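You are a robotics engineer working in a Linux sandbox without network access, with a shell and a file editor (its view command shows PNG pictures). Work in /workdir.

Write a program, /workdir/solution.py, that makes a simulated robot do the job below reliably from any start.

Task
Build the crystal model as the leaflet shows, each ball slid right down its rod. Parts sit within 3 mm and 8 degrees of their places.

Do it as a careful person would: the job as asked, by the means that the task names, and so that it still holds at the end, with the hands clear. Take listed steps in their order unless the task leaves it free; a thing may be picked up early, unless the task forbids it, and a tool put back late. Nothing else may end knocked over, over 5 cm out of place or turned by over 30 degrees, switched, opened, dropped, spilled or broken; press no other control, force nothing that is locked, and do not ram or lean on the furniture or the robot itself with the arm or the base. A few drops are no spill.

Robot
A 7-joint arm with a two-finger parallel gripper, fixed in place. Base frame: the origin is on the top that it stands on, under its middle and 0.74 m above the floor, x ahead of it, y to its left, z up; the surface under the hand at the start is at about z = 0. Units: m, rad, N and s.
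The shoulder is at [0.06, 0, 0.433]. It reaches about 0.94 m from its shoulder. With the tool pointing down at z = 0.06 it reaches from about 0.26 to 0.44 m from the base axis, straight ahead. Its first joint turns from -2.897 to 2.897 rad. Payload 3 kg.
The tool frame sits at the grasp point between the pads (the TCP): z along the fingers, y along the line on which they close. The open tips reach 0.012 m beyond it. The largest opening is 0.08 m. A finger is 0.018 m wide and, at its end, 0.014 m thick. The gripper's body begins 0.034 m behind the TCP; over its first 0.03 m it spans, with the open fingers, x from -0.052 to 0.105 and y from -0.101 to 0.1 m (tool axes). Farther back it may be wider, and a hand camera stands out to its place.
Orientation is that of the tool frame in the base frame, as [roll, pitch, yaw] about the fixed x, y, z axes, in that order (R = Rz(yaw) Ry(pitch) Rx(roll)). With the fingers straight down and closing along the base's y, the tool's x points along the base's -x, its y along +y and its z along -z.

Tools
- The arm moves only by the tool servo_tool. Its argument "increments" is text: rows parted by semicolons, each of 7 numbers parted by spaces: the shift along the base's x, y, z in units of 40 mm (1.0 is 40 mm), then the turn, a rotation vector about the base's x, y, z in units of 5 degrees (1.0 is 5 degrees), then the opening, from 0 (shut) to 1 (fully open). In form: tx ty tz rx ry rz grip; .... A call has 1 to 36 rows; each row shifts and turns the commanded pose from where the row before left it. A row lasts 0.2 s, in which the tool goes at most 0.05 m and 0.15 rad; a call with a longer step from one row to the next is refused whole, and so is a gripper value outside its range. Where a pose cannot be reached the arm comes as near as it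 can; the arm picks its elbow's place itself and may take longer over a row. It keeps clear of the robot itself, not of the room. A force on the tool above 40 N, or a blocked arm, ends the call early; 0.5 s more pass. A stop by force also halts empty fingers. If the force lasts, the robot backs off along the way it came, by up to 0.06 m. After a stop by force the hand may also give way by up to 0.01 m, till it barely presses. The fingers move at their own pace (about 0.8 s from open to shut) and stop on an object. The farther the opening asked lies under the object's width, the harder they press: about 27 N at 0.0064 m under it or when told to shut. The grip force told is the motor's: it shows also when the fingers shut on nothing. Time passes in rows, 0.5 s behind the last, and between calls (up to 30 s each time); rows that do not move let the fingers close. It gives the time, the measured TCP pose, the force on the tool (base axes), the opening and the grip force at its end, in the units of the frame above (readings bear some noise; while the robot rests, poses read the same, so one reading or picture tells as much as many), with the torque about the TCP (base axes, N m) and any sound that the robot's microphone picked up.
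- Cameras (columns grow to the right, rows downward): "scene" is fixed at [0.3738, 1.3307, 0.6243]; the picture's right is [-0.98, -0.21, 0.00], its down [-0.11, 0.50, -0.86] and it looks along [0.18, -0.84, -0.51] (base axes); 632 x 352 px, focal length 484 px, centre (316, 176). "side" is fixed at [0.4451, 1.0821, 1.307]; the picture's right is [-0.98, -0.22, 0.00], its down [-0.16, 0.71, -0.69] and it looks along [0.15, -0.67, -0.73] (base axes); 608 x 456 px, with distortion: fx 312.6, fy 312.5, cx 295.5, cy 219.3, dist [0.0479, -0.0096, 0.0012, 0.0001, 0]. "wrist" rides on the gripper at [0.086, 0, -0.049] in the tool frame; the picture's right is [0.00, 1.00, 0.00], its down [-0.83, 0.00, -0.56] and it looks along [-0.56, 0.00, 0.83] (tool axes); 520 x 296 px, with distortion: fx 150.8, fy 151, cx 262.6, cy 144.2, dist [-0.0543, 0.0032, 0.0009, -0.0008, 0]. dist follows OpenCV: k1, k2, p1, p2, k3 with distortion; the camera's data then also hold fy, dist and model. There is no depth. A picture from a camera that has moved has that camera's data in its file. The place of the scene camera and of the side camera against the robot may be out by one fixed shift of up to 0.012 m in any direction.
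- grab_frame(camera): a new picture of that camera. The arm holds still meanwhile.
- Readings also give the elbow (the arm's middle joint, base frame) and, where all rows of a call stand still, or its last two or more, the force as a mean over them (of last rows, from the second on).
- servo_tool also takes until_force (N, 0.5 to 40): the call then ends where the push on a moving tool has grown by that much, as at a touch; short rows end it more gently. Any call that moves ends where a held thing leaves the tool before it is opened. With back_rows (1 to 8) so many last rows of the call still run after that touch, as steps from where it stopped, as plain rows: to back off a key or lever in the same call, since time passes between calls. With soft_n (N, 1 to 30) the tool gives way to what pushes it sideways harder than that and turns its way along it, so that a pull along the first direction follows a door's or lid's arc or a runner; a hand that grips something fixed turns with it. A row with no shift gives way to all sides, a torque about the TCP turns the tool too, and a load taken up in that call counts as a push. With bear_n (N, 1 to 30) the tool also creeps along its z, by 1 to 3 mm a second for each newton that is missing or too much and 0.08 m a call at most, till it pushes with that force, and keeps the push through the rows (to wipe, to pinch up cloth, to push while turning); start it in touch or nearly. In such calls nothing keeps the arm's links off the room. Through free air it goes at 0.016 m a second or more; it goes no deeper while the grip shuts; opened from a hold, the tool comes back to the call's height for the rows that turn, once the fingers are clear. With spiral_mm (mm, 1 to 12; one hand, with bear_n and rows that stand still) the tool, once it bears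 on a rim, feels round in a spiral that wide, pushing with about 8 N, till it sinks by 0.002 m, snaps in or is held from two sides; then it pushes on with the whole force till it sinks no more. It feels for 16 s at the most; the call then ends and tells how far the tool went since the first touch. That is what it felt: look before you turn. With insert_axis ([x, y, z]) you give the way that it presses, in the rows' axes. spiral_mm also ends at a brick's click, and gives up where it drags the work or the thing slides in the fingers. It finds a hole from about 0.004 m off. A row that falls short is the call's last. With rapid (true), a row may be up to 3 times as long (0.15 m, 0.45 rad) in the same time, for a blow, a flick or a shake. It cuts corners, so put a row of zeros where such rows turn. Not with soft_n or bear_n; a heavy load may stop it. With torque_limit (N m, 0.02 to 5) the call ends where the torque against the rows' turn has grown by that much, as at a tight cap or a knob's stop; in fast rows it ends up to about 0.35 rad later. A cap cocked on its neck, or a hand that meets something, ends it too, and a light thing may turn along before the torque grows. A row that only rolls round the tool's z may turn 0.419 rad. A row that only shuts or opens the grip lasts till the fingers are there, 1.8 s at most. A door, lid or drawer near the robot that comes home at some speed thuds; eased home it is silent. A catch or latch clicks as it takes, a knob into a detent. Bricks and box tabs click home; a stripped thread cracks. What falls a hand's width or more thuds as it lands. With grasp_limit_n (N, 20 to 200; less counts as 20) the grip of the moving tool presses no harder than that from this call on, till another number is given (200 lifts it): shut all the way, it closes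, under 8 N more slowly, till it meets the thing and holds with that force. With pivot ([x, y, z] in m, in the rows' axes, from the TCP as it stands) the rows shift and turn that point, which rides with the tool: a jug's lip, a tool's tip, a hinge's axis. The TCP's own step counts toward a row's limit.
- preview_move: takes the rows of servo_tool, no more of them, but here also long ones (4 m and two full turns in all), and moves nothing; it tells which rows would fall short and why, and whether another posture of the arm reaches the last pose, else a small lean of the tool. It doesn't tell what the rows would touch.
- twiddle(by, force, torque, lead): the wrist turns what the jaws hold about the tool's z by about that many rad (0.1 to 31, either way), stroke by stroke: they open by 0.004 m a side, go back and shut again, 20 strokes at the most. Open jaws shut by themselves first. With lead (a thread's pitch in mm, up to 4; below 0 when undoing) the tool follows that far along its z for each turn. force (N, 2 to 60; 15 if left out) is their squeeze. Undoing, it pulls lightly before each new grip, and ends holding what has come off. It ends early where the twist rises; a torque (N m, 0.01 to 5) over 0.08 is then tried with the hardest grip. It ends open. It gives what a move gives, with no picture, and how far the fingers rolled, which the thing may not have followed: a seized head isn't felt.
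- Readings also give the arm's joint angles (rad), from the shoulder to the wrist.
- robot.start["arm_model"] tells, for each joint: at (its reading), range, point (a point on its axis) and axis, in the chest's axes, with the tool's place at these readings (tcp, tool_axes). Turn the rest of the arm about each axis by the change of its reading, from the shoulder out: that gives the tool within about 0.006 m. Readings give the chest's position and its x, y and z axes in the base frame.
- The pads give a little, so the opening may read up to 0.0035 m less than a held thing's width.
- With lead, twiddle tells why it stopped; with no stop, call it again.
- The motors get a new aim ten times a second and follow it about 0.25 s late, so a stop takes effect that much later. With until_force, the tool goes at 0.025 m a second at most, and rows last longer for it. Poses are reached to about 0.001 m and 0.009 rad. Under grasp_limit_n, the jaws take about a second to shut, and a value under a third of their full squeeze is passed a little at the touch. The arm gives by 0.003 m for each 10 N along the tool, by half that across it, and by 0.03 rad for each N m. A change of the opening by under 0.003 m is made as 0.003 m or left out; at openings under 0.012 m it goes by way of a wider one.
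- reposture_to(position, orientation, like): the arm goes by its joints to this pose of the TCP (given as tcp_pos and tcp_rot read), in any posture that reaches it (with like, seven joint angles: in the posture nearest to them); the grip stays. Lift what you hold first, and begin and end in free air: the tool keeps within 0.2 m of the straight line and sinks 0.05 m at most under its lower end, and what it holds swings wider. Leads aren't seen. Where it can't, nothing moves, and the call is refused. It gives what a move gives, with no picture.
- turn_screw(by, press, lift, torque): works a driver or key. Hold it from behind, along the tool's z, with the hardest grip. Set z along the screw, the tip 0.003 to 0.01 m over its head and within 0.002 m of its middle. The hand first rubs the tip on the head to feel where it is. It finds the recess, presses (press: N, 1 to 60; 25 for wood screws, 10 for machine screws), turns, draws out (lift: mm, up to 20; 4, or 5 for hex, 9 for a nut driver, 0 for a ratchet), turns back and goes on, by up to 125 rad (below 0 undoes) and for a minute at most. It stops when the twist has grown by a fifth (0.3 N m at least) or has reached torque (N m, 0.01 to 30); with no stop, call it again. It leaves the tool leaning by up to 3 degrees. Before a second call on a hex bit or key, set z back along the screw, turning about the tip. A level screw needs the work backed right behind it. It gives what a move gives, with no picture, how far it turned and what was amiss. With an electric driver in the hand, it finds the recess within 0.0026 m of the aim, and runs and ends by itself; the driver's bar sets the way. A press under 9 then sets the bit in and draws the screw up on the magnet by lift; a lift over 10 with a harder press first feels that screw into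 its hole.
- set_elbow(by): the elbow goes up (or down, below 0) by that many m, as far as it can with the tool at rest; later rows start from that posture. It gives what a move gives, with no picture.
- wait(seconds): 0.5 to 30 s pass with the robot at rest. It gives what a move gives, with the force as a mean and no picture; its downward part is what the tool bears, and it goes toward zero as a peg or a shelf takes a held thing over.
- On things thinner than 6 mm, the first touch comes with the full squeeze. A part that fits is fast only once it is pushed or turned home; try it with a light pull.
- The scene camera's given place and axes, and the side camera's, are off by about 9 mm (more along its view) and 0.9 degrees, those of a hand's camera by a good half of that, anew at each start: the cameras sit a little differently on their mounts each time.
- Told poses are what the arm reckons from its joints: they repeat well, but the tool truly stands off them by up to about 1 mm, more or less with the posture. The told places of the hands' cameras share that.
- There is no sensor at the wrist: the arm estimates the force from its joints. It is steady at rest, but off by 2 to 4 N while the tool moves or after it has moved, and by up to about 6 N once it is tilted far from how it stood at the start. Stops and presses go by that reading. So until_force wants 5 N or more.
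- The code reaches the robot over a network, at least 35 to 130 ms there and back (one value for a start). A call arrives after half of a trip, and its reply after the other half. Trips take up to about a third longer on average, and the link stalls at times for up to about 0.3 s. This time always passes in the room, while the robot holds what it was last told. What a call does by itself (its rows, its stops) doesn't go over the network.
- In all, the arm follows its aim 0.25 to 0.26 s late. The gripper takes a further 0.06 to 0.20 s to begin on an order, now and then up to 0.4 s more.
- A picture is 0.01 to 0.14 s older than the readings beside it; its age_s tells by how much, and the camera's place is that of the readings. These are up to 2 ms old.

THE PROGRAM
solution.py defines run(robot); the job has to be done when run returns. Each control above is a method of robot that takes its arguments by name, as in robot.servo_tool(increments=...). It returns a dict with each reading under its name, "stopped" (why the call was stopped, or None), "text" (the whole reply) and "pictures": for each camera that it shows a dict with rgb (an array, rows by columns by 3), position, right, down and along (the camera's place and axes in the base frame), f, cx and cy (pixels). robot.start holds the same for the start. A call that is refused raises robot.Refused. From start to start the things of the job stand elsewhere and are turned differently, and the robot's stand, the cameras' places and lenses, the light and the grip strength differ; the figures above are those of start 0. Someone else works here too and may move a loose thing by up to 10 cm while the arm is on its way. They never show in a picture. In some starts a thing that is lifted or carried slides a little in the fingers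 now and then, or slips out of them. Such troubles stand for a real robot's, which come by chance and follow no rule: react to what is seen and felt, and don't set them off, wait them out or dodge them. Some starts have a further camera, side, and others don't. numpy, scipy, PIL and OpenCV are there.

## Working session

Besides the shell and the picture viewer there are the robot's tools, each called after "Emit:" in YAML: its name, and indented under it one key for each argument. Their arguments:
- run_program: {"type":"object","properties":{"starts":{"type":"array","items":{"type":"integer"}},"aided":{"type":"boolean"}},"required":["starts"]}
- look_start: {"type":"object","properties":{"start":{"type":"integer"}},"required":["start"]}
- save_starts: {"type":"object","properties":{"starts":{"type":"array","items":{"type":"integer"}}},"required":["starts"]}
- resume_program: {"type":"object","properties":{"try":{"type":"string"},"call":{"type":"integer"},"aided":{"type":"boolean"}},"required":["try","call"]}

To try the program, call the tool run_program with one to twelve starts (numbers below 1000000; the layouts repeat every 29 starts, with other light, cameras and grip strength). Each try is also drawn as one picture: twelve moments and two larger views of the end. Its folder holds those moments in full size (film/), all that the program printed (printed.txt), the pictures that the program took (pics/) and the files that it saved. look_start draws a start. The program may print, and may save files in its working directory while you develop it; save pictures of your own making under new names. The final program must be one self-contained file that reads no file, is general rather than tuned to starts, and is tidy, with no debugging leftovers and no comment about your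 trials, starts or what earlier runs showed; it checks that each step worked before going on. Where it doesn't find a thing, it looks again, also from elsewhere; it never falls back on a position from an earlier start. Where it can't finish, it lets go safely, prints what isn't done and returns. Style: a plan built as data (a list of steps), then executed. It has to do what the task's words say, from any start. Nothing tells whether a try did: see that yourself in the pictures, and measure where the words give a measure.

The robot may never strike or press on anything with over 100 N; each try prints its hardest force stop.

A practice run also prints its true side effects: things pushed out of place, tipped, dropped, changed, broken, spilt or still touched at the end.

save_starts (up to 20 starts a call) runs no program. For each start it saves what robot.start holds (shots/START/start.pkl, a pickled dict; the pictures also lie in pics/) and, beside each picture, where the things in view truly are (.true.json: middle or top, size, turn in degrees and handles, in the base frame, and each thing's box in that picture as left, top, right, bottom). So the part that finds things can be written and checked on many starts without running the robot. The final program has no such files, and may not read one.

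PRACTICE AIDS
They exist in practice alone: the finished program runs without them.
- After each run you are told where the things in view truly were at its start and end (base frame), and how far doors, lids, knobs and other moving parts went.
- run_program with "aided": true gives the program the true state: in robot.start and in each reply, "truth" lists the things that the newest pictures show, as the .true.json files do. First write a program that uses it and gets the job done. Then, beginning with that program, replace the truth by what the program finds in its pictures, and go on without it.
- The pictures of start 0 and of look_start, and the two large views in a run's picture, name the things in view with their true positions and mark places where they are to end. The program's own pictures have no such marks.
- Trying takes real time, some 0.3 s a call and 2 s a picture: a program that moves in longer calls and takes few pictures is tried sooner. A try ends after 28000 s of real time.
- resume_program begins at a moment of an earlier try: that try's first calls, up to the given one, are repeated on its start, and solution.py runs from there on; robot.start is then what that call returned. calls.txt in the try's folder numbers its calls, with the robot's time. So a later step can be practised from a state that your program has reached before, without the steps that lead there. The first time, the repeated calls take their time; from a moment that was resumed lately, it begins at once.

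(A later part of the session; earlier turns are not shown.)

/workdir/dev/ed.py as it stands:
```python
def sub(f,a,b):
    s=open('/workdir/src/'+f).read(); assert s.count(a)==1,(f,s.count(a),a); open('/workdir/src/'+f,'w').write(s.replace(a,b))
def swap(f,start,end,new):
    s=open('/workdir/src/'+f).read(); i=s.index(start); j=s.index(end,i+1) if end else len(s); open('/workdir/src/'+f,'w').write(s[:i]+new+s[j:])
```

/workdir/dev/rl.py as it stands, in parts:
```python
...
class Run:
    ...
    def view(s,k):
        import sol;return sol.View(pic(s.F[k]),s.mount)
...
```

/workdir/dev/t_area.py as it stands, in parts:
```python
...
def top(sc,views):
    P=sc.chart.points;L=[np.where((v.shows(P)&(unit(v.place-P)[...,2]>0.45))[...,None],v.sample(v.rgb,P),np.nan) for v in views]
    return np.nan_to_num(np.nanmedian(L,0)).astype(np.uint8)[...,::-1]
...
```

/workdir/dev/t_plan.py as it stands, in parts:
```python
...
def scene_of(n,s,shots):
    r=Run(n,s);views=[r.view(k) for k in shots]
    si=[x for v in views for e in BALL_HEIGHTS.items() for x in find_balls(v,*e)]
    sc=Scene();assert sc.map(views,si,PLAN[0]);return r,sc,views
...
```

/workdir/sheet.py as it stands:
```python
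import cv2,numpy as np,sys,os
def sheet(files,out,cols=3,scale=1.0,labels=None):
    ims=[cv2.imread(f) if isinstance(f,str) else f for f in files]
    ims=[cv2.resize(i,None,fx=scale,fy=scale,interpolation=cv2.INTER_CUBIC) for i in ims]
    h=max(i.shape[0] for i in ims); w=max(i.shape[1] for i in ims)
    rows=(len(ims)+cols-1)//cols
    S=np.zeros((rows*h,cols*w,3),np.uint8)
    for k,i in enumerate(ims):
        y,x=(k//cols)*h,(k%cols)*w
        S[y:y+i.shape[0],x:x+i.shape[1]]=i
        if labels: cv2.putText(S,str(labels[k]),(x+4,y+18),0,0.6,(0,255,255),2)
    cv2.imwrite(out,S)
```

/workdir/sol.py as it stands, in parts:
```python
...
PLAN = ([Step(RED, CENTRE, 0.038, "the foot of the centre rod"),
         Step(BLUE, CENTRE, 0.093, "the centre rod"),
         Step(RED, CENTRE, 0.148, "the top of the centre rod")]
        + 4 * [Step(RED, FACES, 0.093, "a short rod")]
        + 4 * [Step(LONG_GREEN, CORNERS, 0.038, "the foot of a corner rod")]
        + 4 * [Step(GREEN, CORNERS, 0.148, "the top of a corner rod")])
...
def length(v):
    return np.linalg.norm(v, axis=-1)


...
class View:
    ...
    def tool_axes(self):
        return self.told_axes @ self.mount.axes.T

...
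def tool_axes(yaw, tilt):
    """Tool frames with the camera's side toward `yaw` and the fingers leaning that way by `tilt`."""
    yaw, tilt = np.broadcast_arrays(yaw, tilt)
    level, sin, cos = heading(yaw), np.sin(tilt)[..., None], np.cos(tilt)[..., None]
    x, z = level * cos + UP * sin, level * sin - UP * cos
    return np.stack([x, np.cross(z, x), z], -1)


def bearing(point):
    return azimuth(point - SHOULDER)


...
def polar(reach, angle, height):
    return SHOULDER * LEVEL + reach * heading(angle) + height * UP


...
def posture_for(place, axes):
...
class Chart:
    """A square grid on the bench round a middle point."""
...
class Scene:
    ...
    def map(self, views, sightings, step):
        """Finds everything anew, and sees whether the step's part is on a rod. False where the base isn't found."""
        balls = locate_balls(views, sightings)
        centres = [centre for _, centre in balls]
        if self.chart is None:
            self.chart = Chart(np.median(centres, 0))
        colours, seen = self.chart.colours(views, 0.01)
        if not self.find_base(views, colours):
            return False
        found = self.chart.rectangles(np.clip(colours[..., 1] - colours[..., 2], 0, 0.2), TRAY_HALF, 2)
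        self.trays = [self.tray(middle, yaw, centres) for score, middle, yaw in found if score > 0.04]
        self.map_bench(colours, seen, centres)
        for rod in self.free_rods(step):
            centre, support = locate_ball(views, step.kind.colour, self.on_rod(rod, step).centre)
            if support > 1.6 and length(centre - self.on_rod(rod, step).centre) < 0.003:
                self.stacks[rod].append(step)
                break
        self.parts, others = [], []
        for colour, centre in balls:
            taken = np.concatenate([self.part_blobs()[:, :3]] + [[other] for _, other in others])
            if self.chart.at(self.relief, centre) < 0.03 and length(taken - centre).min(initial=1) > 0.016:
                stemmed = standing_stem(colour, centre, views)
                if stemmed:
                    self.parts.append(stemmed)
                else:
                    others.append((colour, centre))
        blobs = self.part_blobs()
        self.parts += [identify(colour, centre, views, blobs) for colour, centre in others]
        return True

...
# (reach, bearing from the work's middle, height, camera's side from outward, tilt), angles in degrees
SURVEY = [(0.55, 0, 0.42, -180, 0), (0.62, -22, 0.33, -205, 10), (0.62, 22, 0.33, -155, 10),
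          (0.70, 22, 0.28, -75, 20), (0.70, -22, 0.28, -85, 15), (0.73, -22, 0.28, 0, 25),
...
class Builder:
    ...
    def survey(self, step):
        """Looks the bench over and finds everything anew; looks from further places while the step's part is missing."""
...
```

View /tmp/a.png

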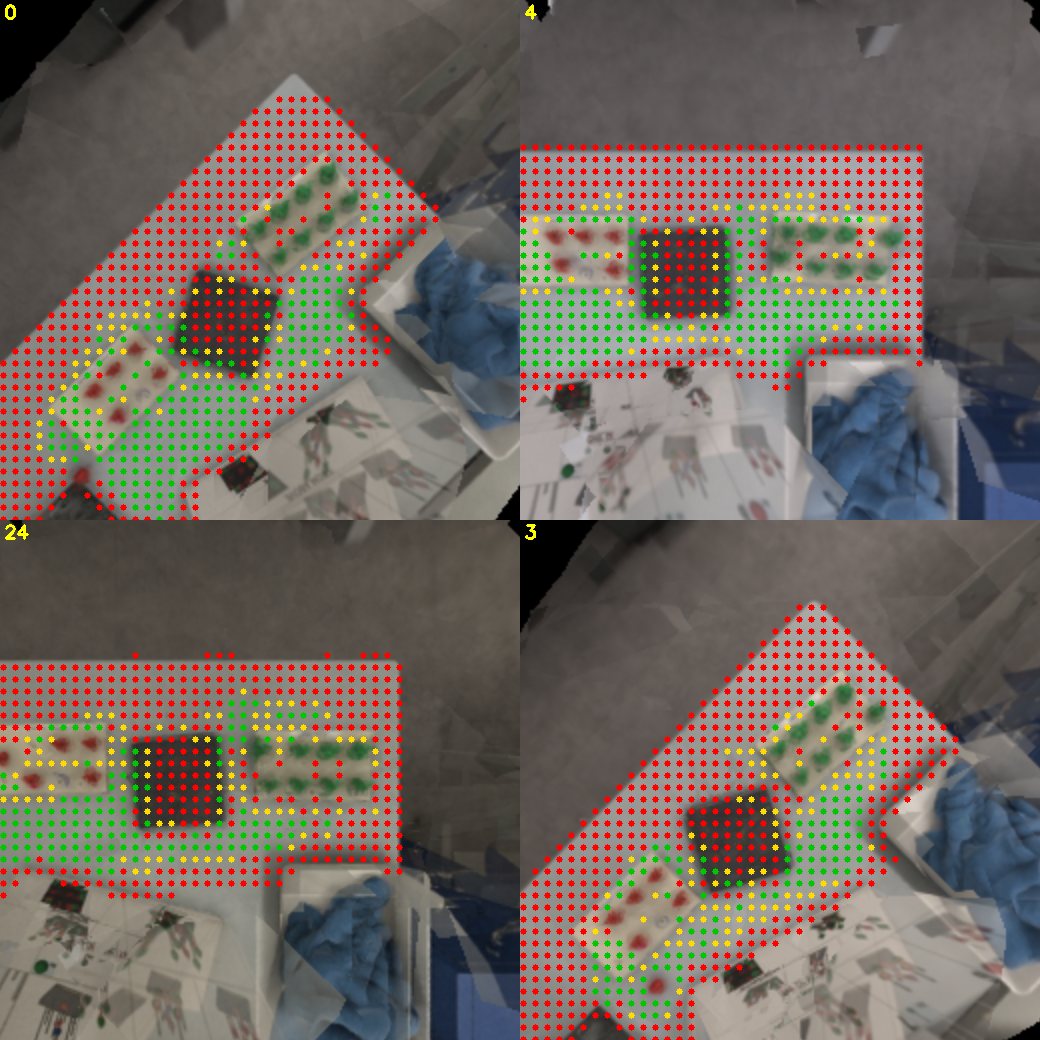

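```bash
cd /workdir && grep -v -e '^   id' -e '^   s[ts] ' -e '^   support' runs/011_start24/notes.txt | tail -42 | cut -c1-210; ls runs/011_start24/film
```

```text
   held [0.8464 0.2556 4.2043] moved [ 1.0757  0.4009 -0.2742] lean [ 0.  -0.2] true err [ 0.1 -0.6  0.8] tilt 0 # 86
   base [ 0.0793 -0.1329  0.2561] 0.934
     mouth 0.847 [-0.2 -0.2]
   held [0.9435 0.2945 4.2235] moved [0.0971 0.039  0.0192] lean [ 0.1 -0.2] true err [ 0.3 -0.2  0.8] tilt 0 # 87
   base [-0.0731 -0.1482 -0.0254] 0.941
    over [0.0443 0.0297 2.7402]
    in [  0.0443   0.0297 -12.5598] [-1.2  1.2  1.5] 
     mouth 0.836 [-0.2 -0.2]
   held [0.9743 0.234  4.2078] moved [ 0.0308 -0.0605 -0.0157] lean [ 0.1 -0.2] true err [ 0.8 -0.1  0.9] tilt 0 # 88
  seat None (array([0.1833, 0.4105, 0.0577]), 0.5, 0.875) true err [-0.3 -0.3  0. ] tilt 0 # 89
TROUBLE the way down was blocked stopped in row 6: the force on the tool passed its limit at 53 N (the readings are from after the stop); the commanded pose is now the measured one 0.040 620.000 # 93
   base [-0.3465 -2.7258 -0.0491] 0.898
survey [-0.0041 -0.0017 -0.0027  0.0008  0.0041 -0.0005] [-0.001   0.0005 -0.0004] llllppppr? 2 # 101
  inspect red ball [0.6524 0.5191 0.0151] None true err [0.4 0.1 1.1] tilt 100 # 106
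TROUBLE the hand has no room to take the part None 0.040 698.000 # 106
   base [-0.3005 -2.483   0.2056] 0.896
survey [-0.0041 -0.0017 -0.0027  0.0008  0.0041 -0.0005] [-0.001   0.0005 -0.0004] llllppppr? 2 # 114
  inspect red ball [0.6524 0.5193 0.0151] None true err [0.4 0.3 1.1] tilt 100 # 119
TROUBLE the hand has no room to take the part None 0.040 776.200 # 119
   base [-0.3283 -2.5057  0.1005] 0.899
survey [-0.0041 -0.0017 -0.0027  0.0008  0.0041 -0.0005] [-0.001   0.0005 -0.0004] llllppppr? 2 # 127
  inspect red ball [0.6525 0.5192 0.0149] None true err [0.5 0.2 0.9] tilt 100 # 132
TROUBLE the hand has no room to take the part None 0.040 852.000 # 132
   base [-0.2341 -2.6241 -0.1929] 0.890
survey [-0.0041 -0.0017 -0.0027  0.0008  0.0041 -0.0005] [-0.001   0.0005 -0.0003] llllppppr? 2 # 140
  inspect red ball [0.6524 0.519  0.0149] [-0.8016  0.5866  0.1157] true err [0.4 0.  0.9] tilt 100 # 145
TROUBLE the hand has no room to take the part None 0.040 931.100 # 145
   base [-0.207  -2.5613  0.0574] 0.889
survey [-0.0041 -0.0017 -0.0027  0.0008  0.0041 -0.0005] [-0.001   0.0005 -0.0004] llllppppr? 2 # 153
  inspect red ball [0.6524 0.5193 0.0148] [-0.7871  0.6151  0.0463] true err [0.4 0.3 0.8] tilt 100 # 158
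shift red ball [0.6524 0.5193 0.0148] [-0.7871  0.6151  0.0463] 0.000 0.907 [0.6177 0.2817 0.    ] [35. 35.]
TROUBLE the way down was blocked stopped in row 11: the force on the tool passed its limit at 40 N (the readings are from after the stop); the commanded pose is now the measured one 0.040 1021.500 # 159
   base [-0.3338 -2.478   0.2399] 0.883
survey [-0.0041 -0.0017 -0.0027  0.0008  0.0041 -0.0005] [-0.001   0.0005 -0.0004] llllppppr? 2 # 167
  inspect red ball [0.6523 0.5192 0.015 ] None true err [0.3 0.2 1. ] tilt 100 # 172
shift red ball [0.6523 0.5192 0.015 ] None 0.000 -0.049 [0.5857 0.3137 0.    ] [35. 35.]
TROUBLE the way down was blocked stopped in row 4: the force on the tool changed by as much as was asked; the commanded pose now lies on the row's line, as far along as the tool got 0.040 1118.500 # 173
   base [-0.3525 -2.5864 -0.0478] 0.886
survey [-0.0041 -0.0017 -0.0027  0.0008  0.0041 -0.0005] [-0.001   0.0005 -0.0004] llllppppr? 2 # 181
  inspect red ball [0.6522 0.5191 0.0149] None true err [0.2 0.1 0.9] tilt 100 # 186
shift red ball [0.6522 0.5191 0.0149] None 0.000 -0.349 [0.5857 0.2817 0.    ] [35. 35.]
TROUBLE the way down was blocked stopped in row 4: the force on the tool changed by as much as was asked; the commanded pose now lies on the row's line, as far along as the tool got 0.040 1214.200 # 187
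00_0s.png
01_36s.png
02_90s.png
03_131s.png
04_193s.png
05_272s.png
06_421s.png
07_588s.png
08_725s.png
09_847s.png
10_1053s.png
11_1216s.png
```

View /workdir/runs/011_start24/film.png

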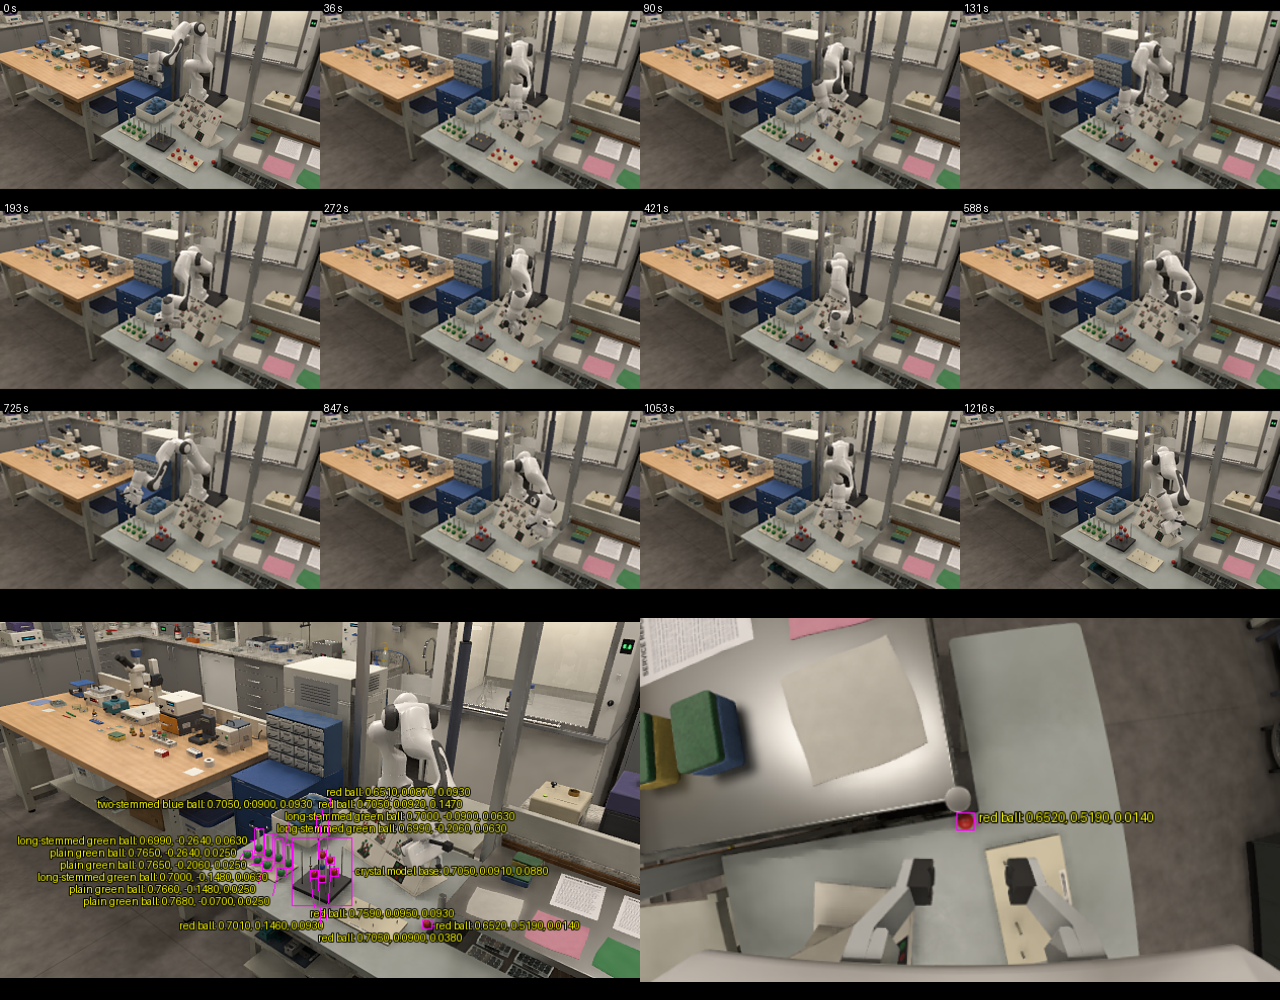

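```bash
cd /workdir && cat > dev/t_hull.py <<'EOF'
import sys,time;sys.path.insert(0,'/workdir/dev')
from t_area import *
def bare(sc,view):
    ch=sc.chart;P=ch.points
    smooth=cv2.GaussianBlur(np.log(view.rgb+3),(0,0),0.7)
    slope=length(np.concatenate([cv2.Sobel(smooth,-1,1,0),cv2.Sobel(smooth,-1,0,1)],-1))/8/np.sqrt(3)
    return smooth,slope
if __name__=='__main__':
    n,s,k0=[int(a) for a in sys.argv[1:4]]
    r,sc,views=scene_of(n,s,range(k0,k0+8))
    ims=[]
    for v in views[:8]:
        sm,sl=bare(sc,v)
        im=v.rgb[...,::-1].astype(np.uint8).copy();im[sl>0.02]=(im[sl>0.02]*0.5+np.array([0,0,127])).astype(np.uint8);ims.append(im)
    t=top(sc,views);t=np.ascontiguousarray(t);t[sc.relief>0.05]//=2;ims.append(cv2.copyMakeBorder(np.rot90(t,2)[12:308],0,0,100,100,0))
    sheet(ims,'/tmp/a.png',3,1.0,list(range(9)))
EOF
python dev/t_hull.py 11 24 146 2>&1 | grep -v -e Warn -e nanmed
```

```text
(no output)
```

View /tmp/a.png

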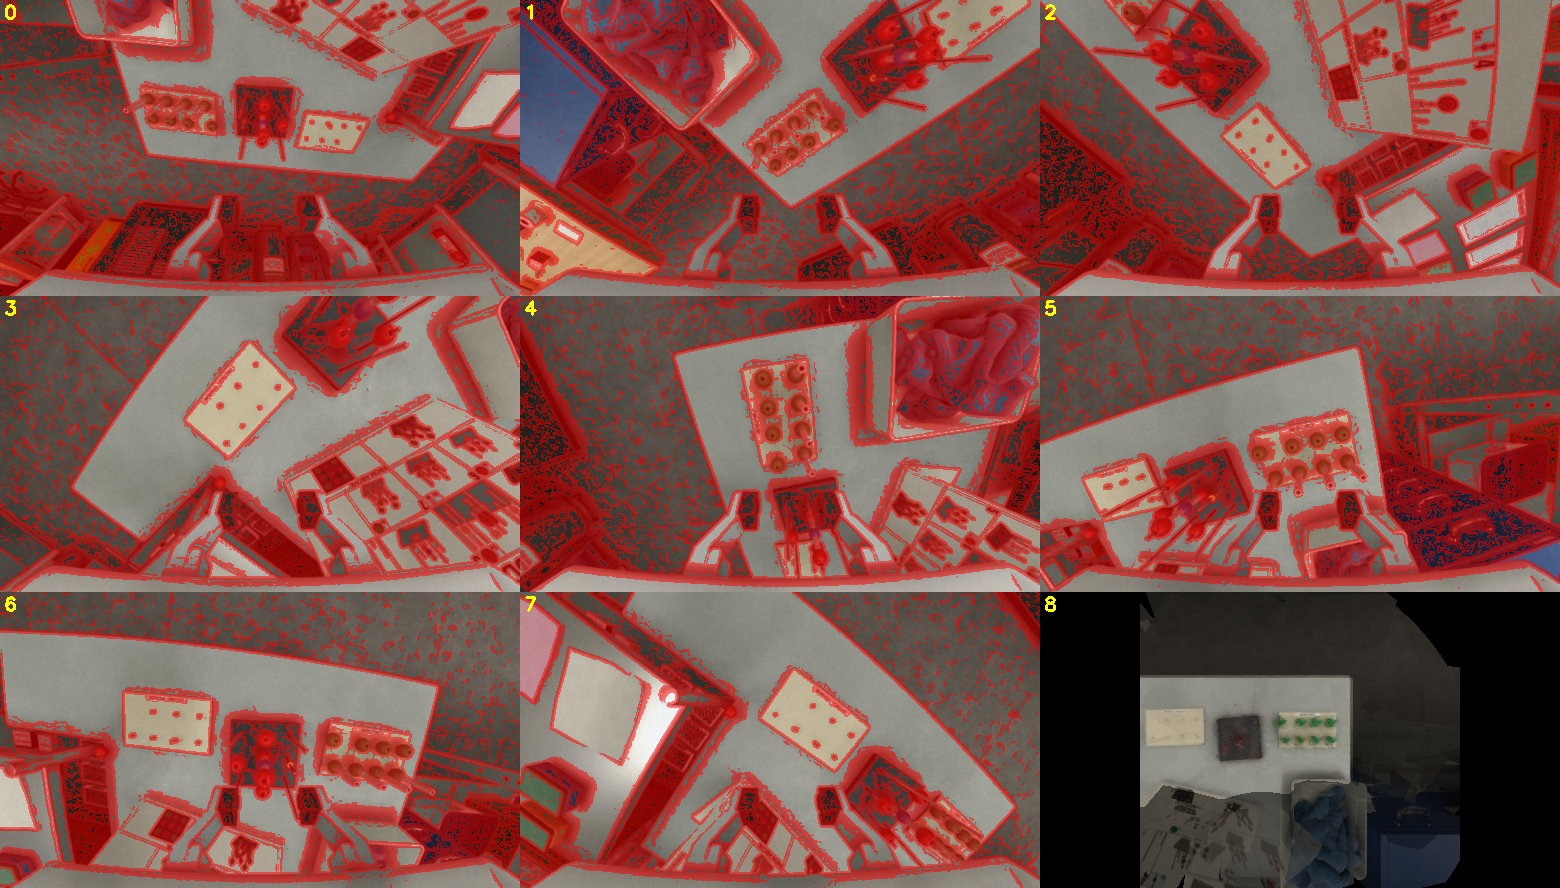

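```bash
cd /workdir && python - <<'EOF'
import sys;sys.path.insert(0,'dev')
from ed import *
sub('g_scene.py','''        if self.chart is None:
            self.chart = Chart(np.median(centres, 0))
''','''        self.chart = self.chart or Chart(polar(0.66, np.mean([bearing(view.place) for view in views]), 0))
''')
sub('i_job.py','''SURVEY = [(0.55, 0, 0.42, -180, 0), ''','''SURVEY = [(0.35, 18, 0.42, -180, 0), (0.35, -5, 0.42, -180, 0), (0.42, 8, 0.42, -180, 0), (0.55, 0, 0.42, -180, 0), ''')
EOF
cat > dev/p_survey.py <<'EOF'
def run(robot):
    b=Builder(robot);b.survey(PLAN[0])
EOF
./build.sh dev/p_survey.py; python - <<'EOF'
import sys;sys.path.insert(0,'/workdir')
from sol import *
for r in (0.3,0.35,0.42):
    p=posture_for(polar(r,0,0.42),tool_axes(np.pi,0.));print(p.joints.round(2),p.ease)
EOF
```

```text
[-0.   -0.81 -0.    2.81 -0.    1.14  0.  ] 4.249999998862017
[-0.   -0.61 -0.    2.69 -0.    1.07  0.  ] 4.249999998631111
[-0.   -0.37 -0.    2.49 -0.    1.02  0.  ] 4.249999998466085
```

Emit:
run_program:
  starts: [0,4,13,14,17,24,11,20]
  aided: true

```text
start 0: the program ran to its end; ended at 48 s after 39 calls; force stops 0; side effects: none; picture: runs/018_start0/film.png
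truly, at the start (base frame, m): crystal model base middle [0.557, 0.416, 0.088], turned 162.0 degrees; long-stemmed green ball middle [0.795, 0.175, 0.063], turned 129.0 degrees; plain green ball middle [0.846, 0.216, 0.025], turned 129.0 degrees; long-stemmed green ball middle [0.758, 0.22, 0.063], turned 129.0 degrees; plain green ball middle [0.81, 0.262, 0.025], turned 129.0 degrees; long-stemmed green ball middle [0.722, 0.266, 0.063], turned 129.0 degrees; plain green ball middle [0.774, 0.307, 0.025], turned 129.0 degrees; long-stemmed green ball middle [0.686, 0.311, 0.063], turned 129.0 degrees; plain green ball middle [0.738, 0.352, 0.025], turned 129.0 degrees; red ball middle [0.457, 0.547, 0.021], turned 135.0 degrees; red ball middle [0.375, 0.629, 0.021], turned 135.0 degrees; red ball middle [0.259, 0.7, 0.013], turned 29.0 degrees; red ball middle [0.504, 0.593, 0.021], turned 135.0 degrees; red ball middle [0.463, 0.634, 0.021], turned 135.0 degrees; red ball middle [0.422, 0.675, 0.021], turned 135.0 degrees; two-stemmed blue ball middle [0.416, 0.588, 0.05], turned 135.0 degrees
truly, at the end (base frame, m): crystal model base middle [0.557, 0.416, 0.088], turned 162.0 degrees; long-stemmed green ball middle [0.795, 0.175, 0.063], turned 129.0 degrees; plain green ball middle [0.846, 0.216, 0.025], turned 129.0 degrees; long-stemmed green ball middle [0.758, 0.22, 0.063], turned 129.0 degrees; plain green ball middle [0.81, 0.262, 0.025], turned 129.0 degrees; long-stemmed green ball middle [0.722, 0.266, 0.063], turned 129.0 degrees; plain green ball middle [0.774, 0.307, 0.025], turned 129.0 degrees; long-stemmed green ball middle [0.686, 0.311, 0.063], turned 129.0 degrees; plain green ball middle [0.738, 0.352, 0.025], turned 129.0 degrees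; red ball middle [0.457, 0.547, 0.021], turned 135.0 degrees; red ball middle [0.375, 0.629, 0.021], turned 135.0 degrees; red ball middle [0.259, 0.7, 0.013], turned 29.0 degrees; red ball middle [0.504, 0.593, 0.021], turned 135.0 degrees; red ball middle [0.463, 0.634, 0.021], turned 135.0 degrees; red ball middle [0.422, 0.675, 0.021], turned 135.0 degrees; two-stemmed blue ball middle [0.416, 0.588, 0.05], turned 135.0 degrees

start 4: the program ran to its end; ended at 47 s after 39 calls; force stops 0; side effects: none; picture: runs/018_start4/film.png
truly, at the start (base frame, m): crystal model base middle [0.704, 0.074, 0.088], turned 93.0 degrees; long-stemmed green ball middle [0.71, -0.299, 0.063], turned 87.0 degrees; plain green ball middle [0.771, -0.329, 0.025], turned 73.0 degrees; long-stemmed green ball middle [0.713, -0.241, 0.063], turned 87.0 degrees; plain green ball middle [0.779, -0.244, 0.025], turned 87.0 degrees; long-stemmed green ball middle [0.715, -0.183, 0.063], turned 87.0 degrees; plain green ball middle [0.781, -0.186, 0.025], turned 87.0 degrees; long-stemmed green ball middle [0.735, -0.113, 0.063], turned 85.0 degrees; plain green ball middle [0.784, -0.128, 0.025], turned 87.0 degrees; red ball middle [0.71, 0.213, 0.021], turned 90.0 degrees; red ball middle [0.723, 0.315, 0.021], turned 81.0 degrees; red ball middle [0.695, 0.45, 0.013], turned -141.0 degrees; red ball middle [0.776, 0.213, 0.021], turned 90.0 degrees; red ball middle [0.776, 0.271, 0.021], turned 90.0 degrees; red ball middle [0.776, 0.329, 0.021], turned 90.0 degrees; two-stemmed blue ball middle [0.71, 0.271, 0.05], turned 90.0 degrees
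truly, at the end (base frame, m): crystal model base middle [0.704, 0.074, 0.088], turned 93.0 degrees; long-stemmed green ball middle [0.71, -0.299, 0.063], turned 87.0 degrees; plain green ball middle [0.771, -0.329, 0.025], turned 73.0 degrees; long-stemmed green ball middle [0.713, -0.241, 0.063], turned 87.0 degrees; plain green ball middle [0.779, -0.244, 0.025], turned 87.0 degrees; long-stemmed green ball middle [0.715, -0.183, 0.063], turned 87.0 degrees; plain green ball middle [0.781, -0.186, 0.025], turned 87.0 degrees; long-stemmed green ball middle [0.735, -0.113, 0.063], turned 85.0 degrees; plain green ball middle [0.784, -0.128, 0.025], turned 87.0 degrees; red ball middle [0.71, 0.213, 0.021], turned 90.0 degrees; red ball middle [0.723, 0.315, 0.021], turned 81.0 degrees; red ball middle [0.695, 0.45, 0.013], turned -141.0 degrees; red ball middle [0.776, 0.213, 0.021], turned 90.0 degrees; red ball middle [0.776, 0.271, 0.021], turned 90.0 degrees; red ball middle [0.776, 0.329, 0.021], turned 90.0 degrees; two-stemmed blue ball middle [0.71, 0.271, 0.05], turned 90.0 degrees

start 13: the program ran to its end; ended at 45 s after 39 calls; force stops 0; side effects: none; picture: runs/018_start13/film.png
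truly, at the start (base frame, m): crystal model base middle [0.47, 0.484, 0.088], turned -49.0 degrees; long-stemmed green ball middle [0.74, 0.264, 0.063], turned 135.0 degrees; plain green ball middle [0.829, 0.252, 0.017], turned -169.0 degrees; long-stemmed green ball middle [0.699, 0.305, 0.063], turned 135.0 degrees; plain green ball middle [0.746, 0.351, 0.025], turned 135.0 degrees; long-stemmed green ball middle [0.658, 0.346, 0.063], turned 135.0 degrees; plain green ball middle [0.705, 0.392, 0.025], turned 135.0 degrees; long-stemmed green ball middle [0.617, 0.387, 0.063], turned 135.0 degrees; plain green ball middle [0.664, 0.433, 0.025], turned 135.0 degrees; red ball middle [0.388, 0.59, 0.021], turned 173.0 degrees; red ball middle [0.323, 0.708, 0.021], turned -178.0 degrees; red ball middle [0.183, 0.761, 0.013], turned -159.0 degrees; red ball middle [0.46, 0.72, 0.013], turned 42.0 degrees; red ball middle [0.392, 0.705, 0.021], turned 135.0 degrees; red ball middle [0.309, 0.769, 0.021], turned 75.0 degrees; two-stemmed blue ball middle [0.358, 0.668, 0.05], turned -131.0 degrees
truly, at the end (base frame, m): crystal model base middle [0.47, 0.484, 0.088], turned -49.0 degrees; long-stemmed green ball middle [0.74, 0.264, 0.063], turned 135.0 degrees; plain green ball middle [0.829, 0.252, 0.017], turned -169.0 degrees; long-stemmed green ball middle [0.699, 0.305, 0.063], turned 135.0 degrees; plain green ball middle [0.746, 0.351, 0.025], turned 135.0 degrees; long-stemmed green ball middle [0.658, 0.346, 0.063], turned 135.0 degrees; plain green ball middle [0.705, 0.392, 0.025], turned 135.0 degrees; long-stemmed green ball middle [0.617, 0.387, 0.063], turned 135.0 degrees; plain green ball middle [0.664, 0.433, 0.025], turned 135.0 degrees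; red ball middle [0.388, 0.59, 0.021], turned 173.0 degrees; red ball middle [0.323, 0.708, 0.021], turned -178.0 degrees; red ball middle [0.183, 0.761, 0.013], turned -159.0 degrees; red ball middle [0.46, 0.72, 0.013], turned 42.0 degrees; red ball middle [0.392, 0.705, 0.021], turned 135.0 degrees; red ball middle [0.309, 0.769, 0.021], turned 75.0 degrees; two-stemmed blue ball middle [0.358, 0.668, 0.05], turned -131.0 degrees

start 14: the program ran to its end; ended at 47 s after 39 calls; force stops 0; side effects: none; picture: runs/018_start14/film.png
truly, at the start (base frame, m): crystal model base middle [0.474, 0.454, 0.088], turned -51.0 degrees; long-stemmed green ball middle [0.729, 0.26, 0.063], turned 132.0 degrees; plain green ball middle [0.79, 0.282, 0.025], turned -158.0 degrees; long-stemmed green ball middle [0.69, 0.303, 0.063], turned 132.0 degrees; plain green ball middle [0.739, 0.347, 0.025], turned 132.0 degrees; long-stemmed green ball middle [0.651, 0.346, 0.063], turned 132.0 degrees; long-stemmed green ball middle [0.612, 0.389, 0.063], turned 132.0 degrees; plain green ball middle [0.661, 0.433, 0.025], turned 132.0 degrees; red ball middle [0.364, 0.61, 0.021], turned 9.0 degrees; red ball middle [0.305, 0.699, 0.021], turned 135.0 degrees; red ball middle [0.169, 0.734, 0.013], turned -125.0 degrees; red ball middle [0.433, 0.664, 0.021], turned 135.0 degrees; red ball middle [0.392, 0.705, 0.021], turned 135.0 degrees; red ball middle [0.199, 0.788, 0.013], turned -135.0 degrees; two-stemmed blue ball middle [0.346, 0.658, 0.05], turned 135.0 degrees; crystal model leaflet middle [0.258, 0.333, 0.133], turned 126.0 degrees
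truly, at the end (base frame, m): crystal model base middle [0.474, 0.454, 0.088], turned -51.0 degrees; long-stemmed green ball middle [0.729, 0.26, 0.063], turned 132.0 degrees; plain green ball middle [0.79, 0.282, 0.025], turned -158.0 degrees; long-stemmed green ball middle [0.69, 0.303, 0.063], turned 132.0 degrees; plain green ball middle [0.739, 0.347, 0.025], turned 132.0 degrees; long-stemmed green ball middle [0.651, 0.346, 0.063], turned 132.0 degrees; plain green ball middle [0.7, 0.39, 0.025], turned 132.0 degrees; long-stemmed green ball middle [0.612, 0.389, 0.063], turned 132.0 degrees; plain green ball middle [0.661, 0.433, 0.025], turned 132.0 degrees; red ball middle [0.364, 0.61, 0.021], turned 9.0 degrees; red ball middle [0.305, 0.699, 0.021], turned 135.0 degrees; red ball middle [0.169, 0.734, 0.013], turned -125.0 degrees; red ball middle [0.433, 0.664, 0.021], turned 135.0 degrees; red ball middle [0.392, 0.705, 0.021], turned 135.0 degrees; red ball middle [0.199, 0.788, 0.013], turned -135.0 degrees; two-stemmed blue ball middle [0.346, 0.658, 0.05], turned 135.0 degrees

start 17: the program ran to its end; ended at 86 s after 63 calls; force stops 0; side effects: none; picture: runs/018_start17/film.png
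truly, at the start (base frame, m): crystal model base middle [0.477, 0.47, 0.088], turned 75.0 degrees; long-stemmed green ball middle [0.734, 0.254, 0.063], turned 132.0 degrees; plain green ball middle [0.79, 0.28, 0.025], turned 45.0 degrees; long-stemmed green ball middle [0.695, 0.297, 0.063], turned 132.0 degrees; plain green ball middle [0.744, 0.341, 0.025], turned 132.0 degrees; long-stemmed green ball middle [0.656, 0.34, 0.063], turned 132.0 degrees; plain green ball middle [0.705, 0.384, 0.025], turned 132.0 degrees; long-stemmed green ball middle [0.617, 0.383, 0.063], turned 132.0 degrees; plain green ball middle [0.666, 0.427, 0.025], turned 132.0 degrees; red ball middle [0.387, 0.617, 0.021], turned 135.0 degrees; red ball middle [0.305, 0.699, 0.021], turned 135.0 degrees; red ball middle [0.218, 0.756, 0.013], turned -166.0 degrees; red ball middle [0.433, 0.664, 0.021], turned 135.0 degrees; red ball middle [0.392, 0.705, 0.021], turned 135.0 degrees; red ball middle [0.351, 0.746, 0.021], turned 135.0 degrees; two-stemmed blue ball middle [0.346, 0.658, 0.05], turned 135.0 degrees
truly, at the end (base frame, m): crystal model base middle [0.477, 0.47, 0.088], turned 75.0 degrees; long-stemmed green ball middle [0.734, 0.254, 0.063], turned 132.0 degrees; plain green ball middle [0.79, 0.28, 0.025], turned 45.0 degrees; long-stemmed green ball middle [0.695, 0.297, 0.063], turned 132.0 degrees; plain green ball middle [0.744, 0.341, 0.025], turned 132.0 degrees; long-stemmed green ball middle [0.656, 0.34, 0.063], turned 132.0 degrees; plain green ball middle [0.705, 0.384, 0.025], turned 132.0 degrees; long-stemmed green ball middle [0.617, 0.383, 0.063], turned 132.0 degrees; plain green ball middle [0.666, 0.427, 0.025], turned 132.0 degrees;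 red ball middle [0.387, 0.617, 0.021], turned 135.0 degrees; red ball middle [0.305, 0.699, 0.021], turned 135.0 degrees; red ball middle [0.218, 0.756, 0.013], turned -166.0 degrees; red ball middle [0.433, 0.664, 0.021], turned 135.0 degrees; red ball middle [0.392, 0.705, 0.021], turned 135.0 degrees; red ball middle [0.351, 0.746, 0.021], turned 135.0 degrees; two-stemmed blue ball middle [0.346, 0.658, 0.05], turned 135.0 degrees

start 24: the program ran to its end; ended at 44 s after 39 calls; force stops 0; side effects: none; picture: runs/018_start24/film.png
truly, at the start (base frame, m): crystal model base middle [0.705, 0.091, 0.088], turned -86.0 degrees; long-stemmed green ball middle [0.699, -0.264, 0.063], turned 90.0 degrees; plain green ball middle [0.765, -0.264, 0.025], turned 90.0 degrees; long-stemmed green ball middle [0.699, -0.206, 0.063], turned 90.0 degrees; plain green ball middle [0.765, -0.206, 0.025], turned 90.0 degrees; long-stemmed green ball middle [0.7, -0.148, 0.063], turned 90.0 degrees; plain green ball middle [0.766, -0.148, 0.025], turned 90.0 degrees; long-stemmed green ball middle [0.7, -0.09, 0.063], turned 90.0 degrees; plain green ball middle [0.768, -0.07, 0.025], turned -148.0 degrees; red ball middle [0.713, 0.26, 0.021], turned 92.0 degrees; red ball middle [0.71, 0.376, 0.021], turned 92.0 degrees; red ball middle [0.652, 0.519, 0.014], turned -102.0 degrees; red ball middle [0.779, 0.261, 0.021], turned 92.0 degrees; red ball middle [0.778, 0.319, 0.021], turned 92.0 degrees; red ball middle [0.752, 0.434, 0.021], turned -173.0 degrees; two-stemmed blue ball middle [0.712, 0.318, 0.05], turned 92.0 degrees
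truly, at the end (base frame, m): crystal model base middle [0.705, 0.091, 0.088], turned -86.0 degrees; long-stemmed green ball middle [0.699, -0.264, 0.063], turned 90.0 degrees; plain green ball middle [0.765, -0.264, 0.025], turned 90.0 degrees; long-stemmed green ball middle [0.699, -0.206, 0.063], turned 90.0 degrees; plain green ball middle [0.765, -0.206, 0.025], turned 90.0 degrees; long-stemmed green ball middle [0.7, -0.148, 0.063], turned 90.0 degrees; plain green ball middle [0.766, -0.148, 0.025], turned 90.0 degrees; long-stemmed green ball middle [0.7, -0.09, 0.063], turned 90.0 degrees; plain green ball middle [0.768, -0.07, 0.025], turned -148.0 degrees; red ball middle [0.713, 0.26, 0.021], turned 92.0 degrees; red ball middle [0.71, 0.376, 0.021], turned 92.0 degrees; red ball middle [0.652, 0.519, 0.014], turned -102.0 degrees; red ball middle [0.779, 0.261, 0.021], turned 92.0 degrees; red ball middle [0.778, 0.319, 0.021], turned 92.0 degrees; red ball middle [0.752, 0.434, 0.021], turned -173.0 degrees; two-stemmed blue ball middle [0.712, 0.318, 0.05], turned 92.0 degrees

start 11: the program ran to its end; ended at 41 s after 39 calls; force stops 0; side effects: none; picture: runs/018_start11/film.png
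truly, at the start (base frame, m): crystal model base middle [0.692, 0.005, 0.088], turned 95.0 degrees; long-stemmed green ball middle [0.697, -0.343, 0.063], turned 94.0 degrees; plain green ball middle [0.762, -0.339, 0.025], turned 94.0 degrees; long-stemmed green ball middle [0.692, -0.286, 0.063], turned 94.0 degrees; plain green ball middle [0.758, -0.281, 0.025], turned 94.0 degrees; long-stemmed green ball middle [0.688, -0.228, 0.063], turned 94.0 degrees; plain green ball middle [0.754, -0.223, 0.025], turned 94.0 degrees; long-stemmed green ball middle [0.684, -0.17, 0.063], turned 94.0 degrees; plain green ball middle [0.75, -0.165, 0.025], turned 94.0 degrees; red ball middle [0.71, 0.163, 0.021], turned 90.0 degrees; red ball middle [0.71, 0.279, 0.021], turned 90.0 degrees; red ball middle [0.66, 0.414, 0.013], turned -87.0 degrees; red ball middle [0.807, 0.103, 0.014], turned -21.0 degrees; red ball middle [0.776, 0.221, 0.021], turned 90.0 degrees; red ball middle [0.776, 0.279, 0.021], turned 90.0 degrees; two-stemmed blue ball middle [0.71, 0.221, 0.05], turned 90.0 degrees
truly, at the end (base frame, m): crystal model base middle [0.692, 0.005, 0.088], turned 95.0 degrees; long-stemmed green ball middle [0.697, -0.343, 0.063], turned 94.0 degrees; plain green ball middle [0.762, -0.339, 0.025], turned 94.0 degrees; long-stemmed green ball middle [0.692, -0.286, 0.063], turned 94.0 degrees; plain green ball middle [0.758, -0.281, 0.025], turned 94.0 degrees; long-stemmed green ball middle [0.688, -0.228, 0.063], turned 94.0 degrees; plain green ball middle [0.754, -0.223, 0.025], turned 94.0 degrees; long-stemmed green ball middle [0.684, -0.17, 0.063], turned 94.0 degrees; plain green ball middle [0.75, -0.165, 0.025], turned 94.0 degrees; red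 ball middle [0.71, 0.163, 0.021], turned 90.0 degrees; red ball middle [0.71, 0.279, 0.021], turned 90.0 degrees; red ball middle [0.66, 0.414, 0.013], turned -87.0 degrees; red ball middle [0.807, 0.103, 0.014], turned -21.0 degrees; red ball middle [0.776, 0.221, 0.021], turned 90.0 degrees; red ball middle [0.776, 0.279, 0.021], turned 90.0 degrees; two-stemmed blue ball middle [0.71, 0.221, 0.05], turned 90.0 degrees

start 20: the program ran to its end; ended at 40 s after 37 calls; force stops 0; side effects: none; picture: runs/018_start20/film.png
truly, at the start (base frame, m): crystal model base middle [0.693, 0.004, 0.088], turned 89.0 degrees; long-stemmed green ball middle [0.707, -0.346, 0.063], turned 97.0 degrees; plain green ball middle [0.773, -0.338, 0.025], turned 97.0 degrees; long-stemmed green ball middle [0.701, -0.288, 0.063], turned 97.0 degrees; plain green ball middle [0.766, -0.28, 0.025], turned 97.0 degrees; long-stemmed green ball middle [0.694, -0.23, 0.063], turned 97.0 degrees; plain green ball middle [0.76, -0.223, 0.025], turned 97.0 degrees; long-stemmed green ball middle [0.687, -0.173, 0.063], turned 97.0 degrees; plain green ball middle [0.753, -0.165, 0.025], turned 97.0 degrees; red ball middle [0.71, 0.163, 0.021], turned 90.0 degrees; red ball middle [0.71, 0.279, 0.021], turned 90.0 degrees; red ball middle [0.725, 0.411, 0.013], turned 31.0 degrees; red ball middle [0.762, 0.123, 0.014], turned -21.0 degrees; red ball middle [0.776, 0.221, 0.021], turned 90.0 degrees; red ball middle [0.776, 0.279, 0.021], turned 90.0 degrees; two-stemmed blue ball middle [0.71, 0.221, 0.05], turned 90.0 degrees
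truly, at the end (base frame, m): crystal model base middle [0.693, 0.004, 0.088], turned 89.0 degrees; long-stemmed green ball middle [0.707, -0.346, 0.063], turned 97.0 degrees; plain green ball middle [0.773, -0.338, 0.025], turned 97.0 degrees; long-stemmed green ball middle [0.701, -0.288, 0.063], turned 97.0 degrees; plain green ball middle [0.766, -0.28, 0.025], turned 97.0 degrees; long-stemmed green ball middle [0.694, -0.23, 0.063], turned 97.0 degrees; plain green ball middle [0.76, -0.223, 0.025], turned 97.0 degrees; long-stemmed green ball middle [0.687, -0.173, 0.063], turned 97.0 degrees; plain green ball middle [0.753, -0.165, 0.025], turned 97.0 degrees; red ball middle [0.71, 0.163, 0.021], turned 90.0 degrees; red ball middle [0.71, 0.279, 0.021], turned 90.0 degrees; red ball middle [0.725, 0.411, 0.013], turned 31.0 degrees; red ball middle [0.762, 0.123, 0.014], turned -21.0 degrees; red ball middle [0.776, 0.221, 0.021], turned 90.0 degrees; red ball middle [0.776, 0.279, 0.021], turned 90.0 degrees; two-stemmed blue ball middle [0.71, 0.221, 0.05], turned 90.0 degrees
```

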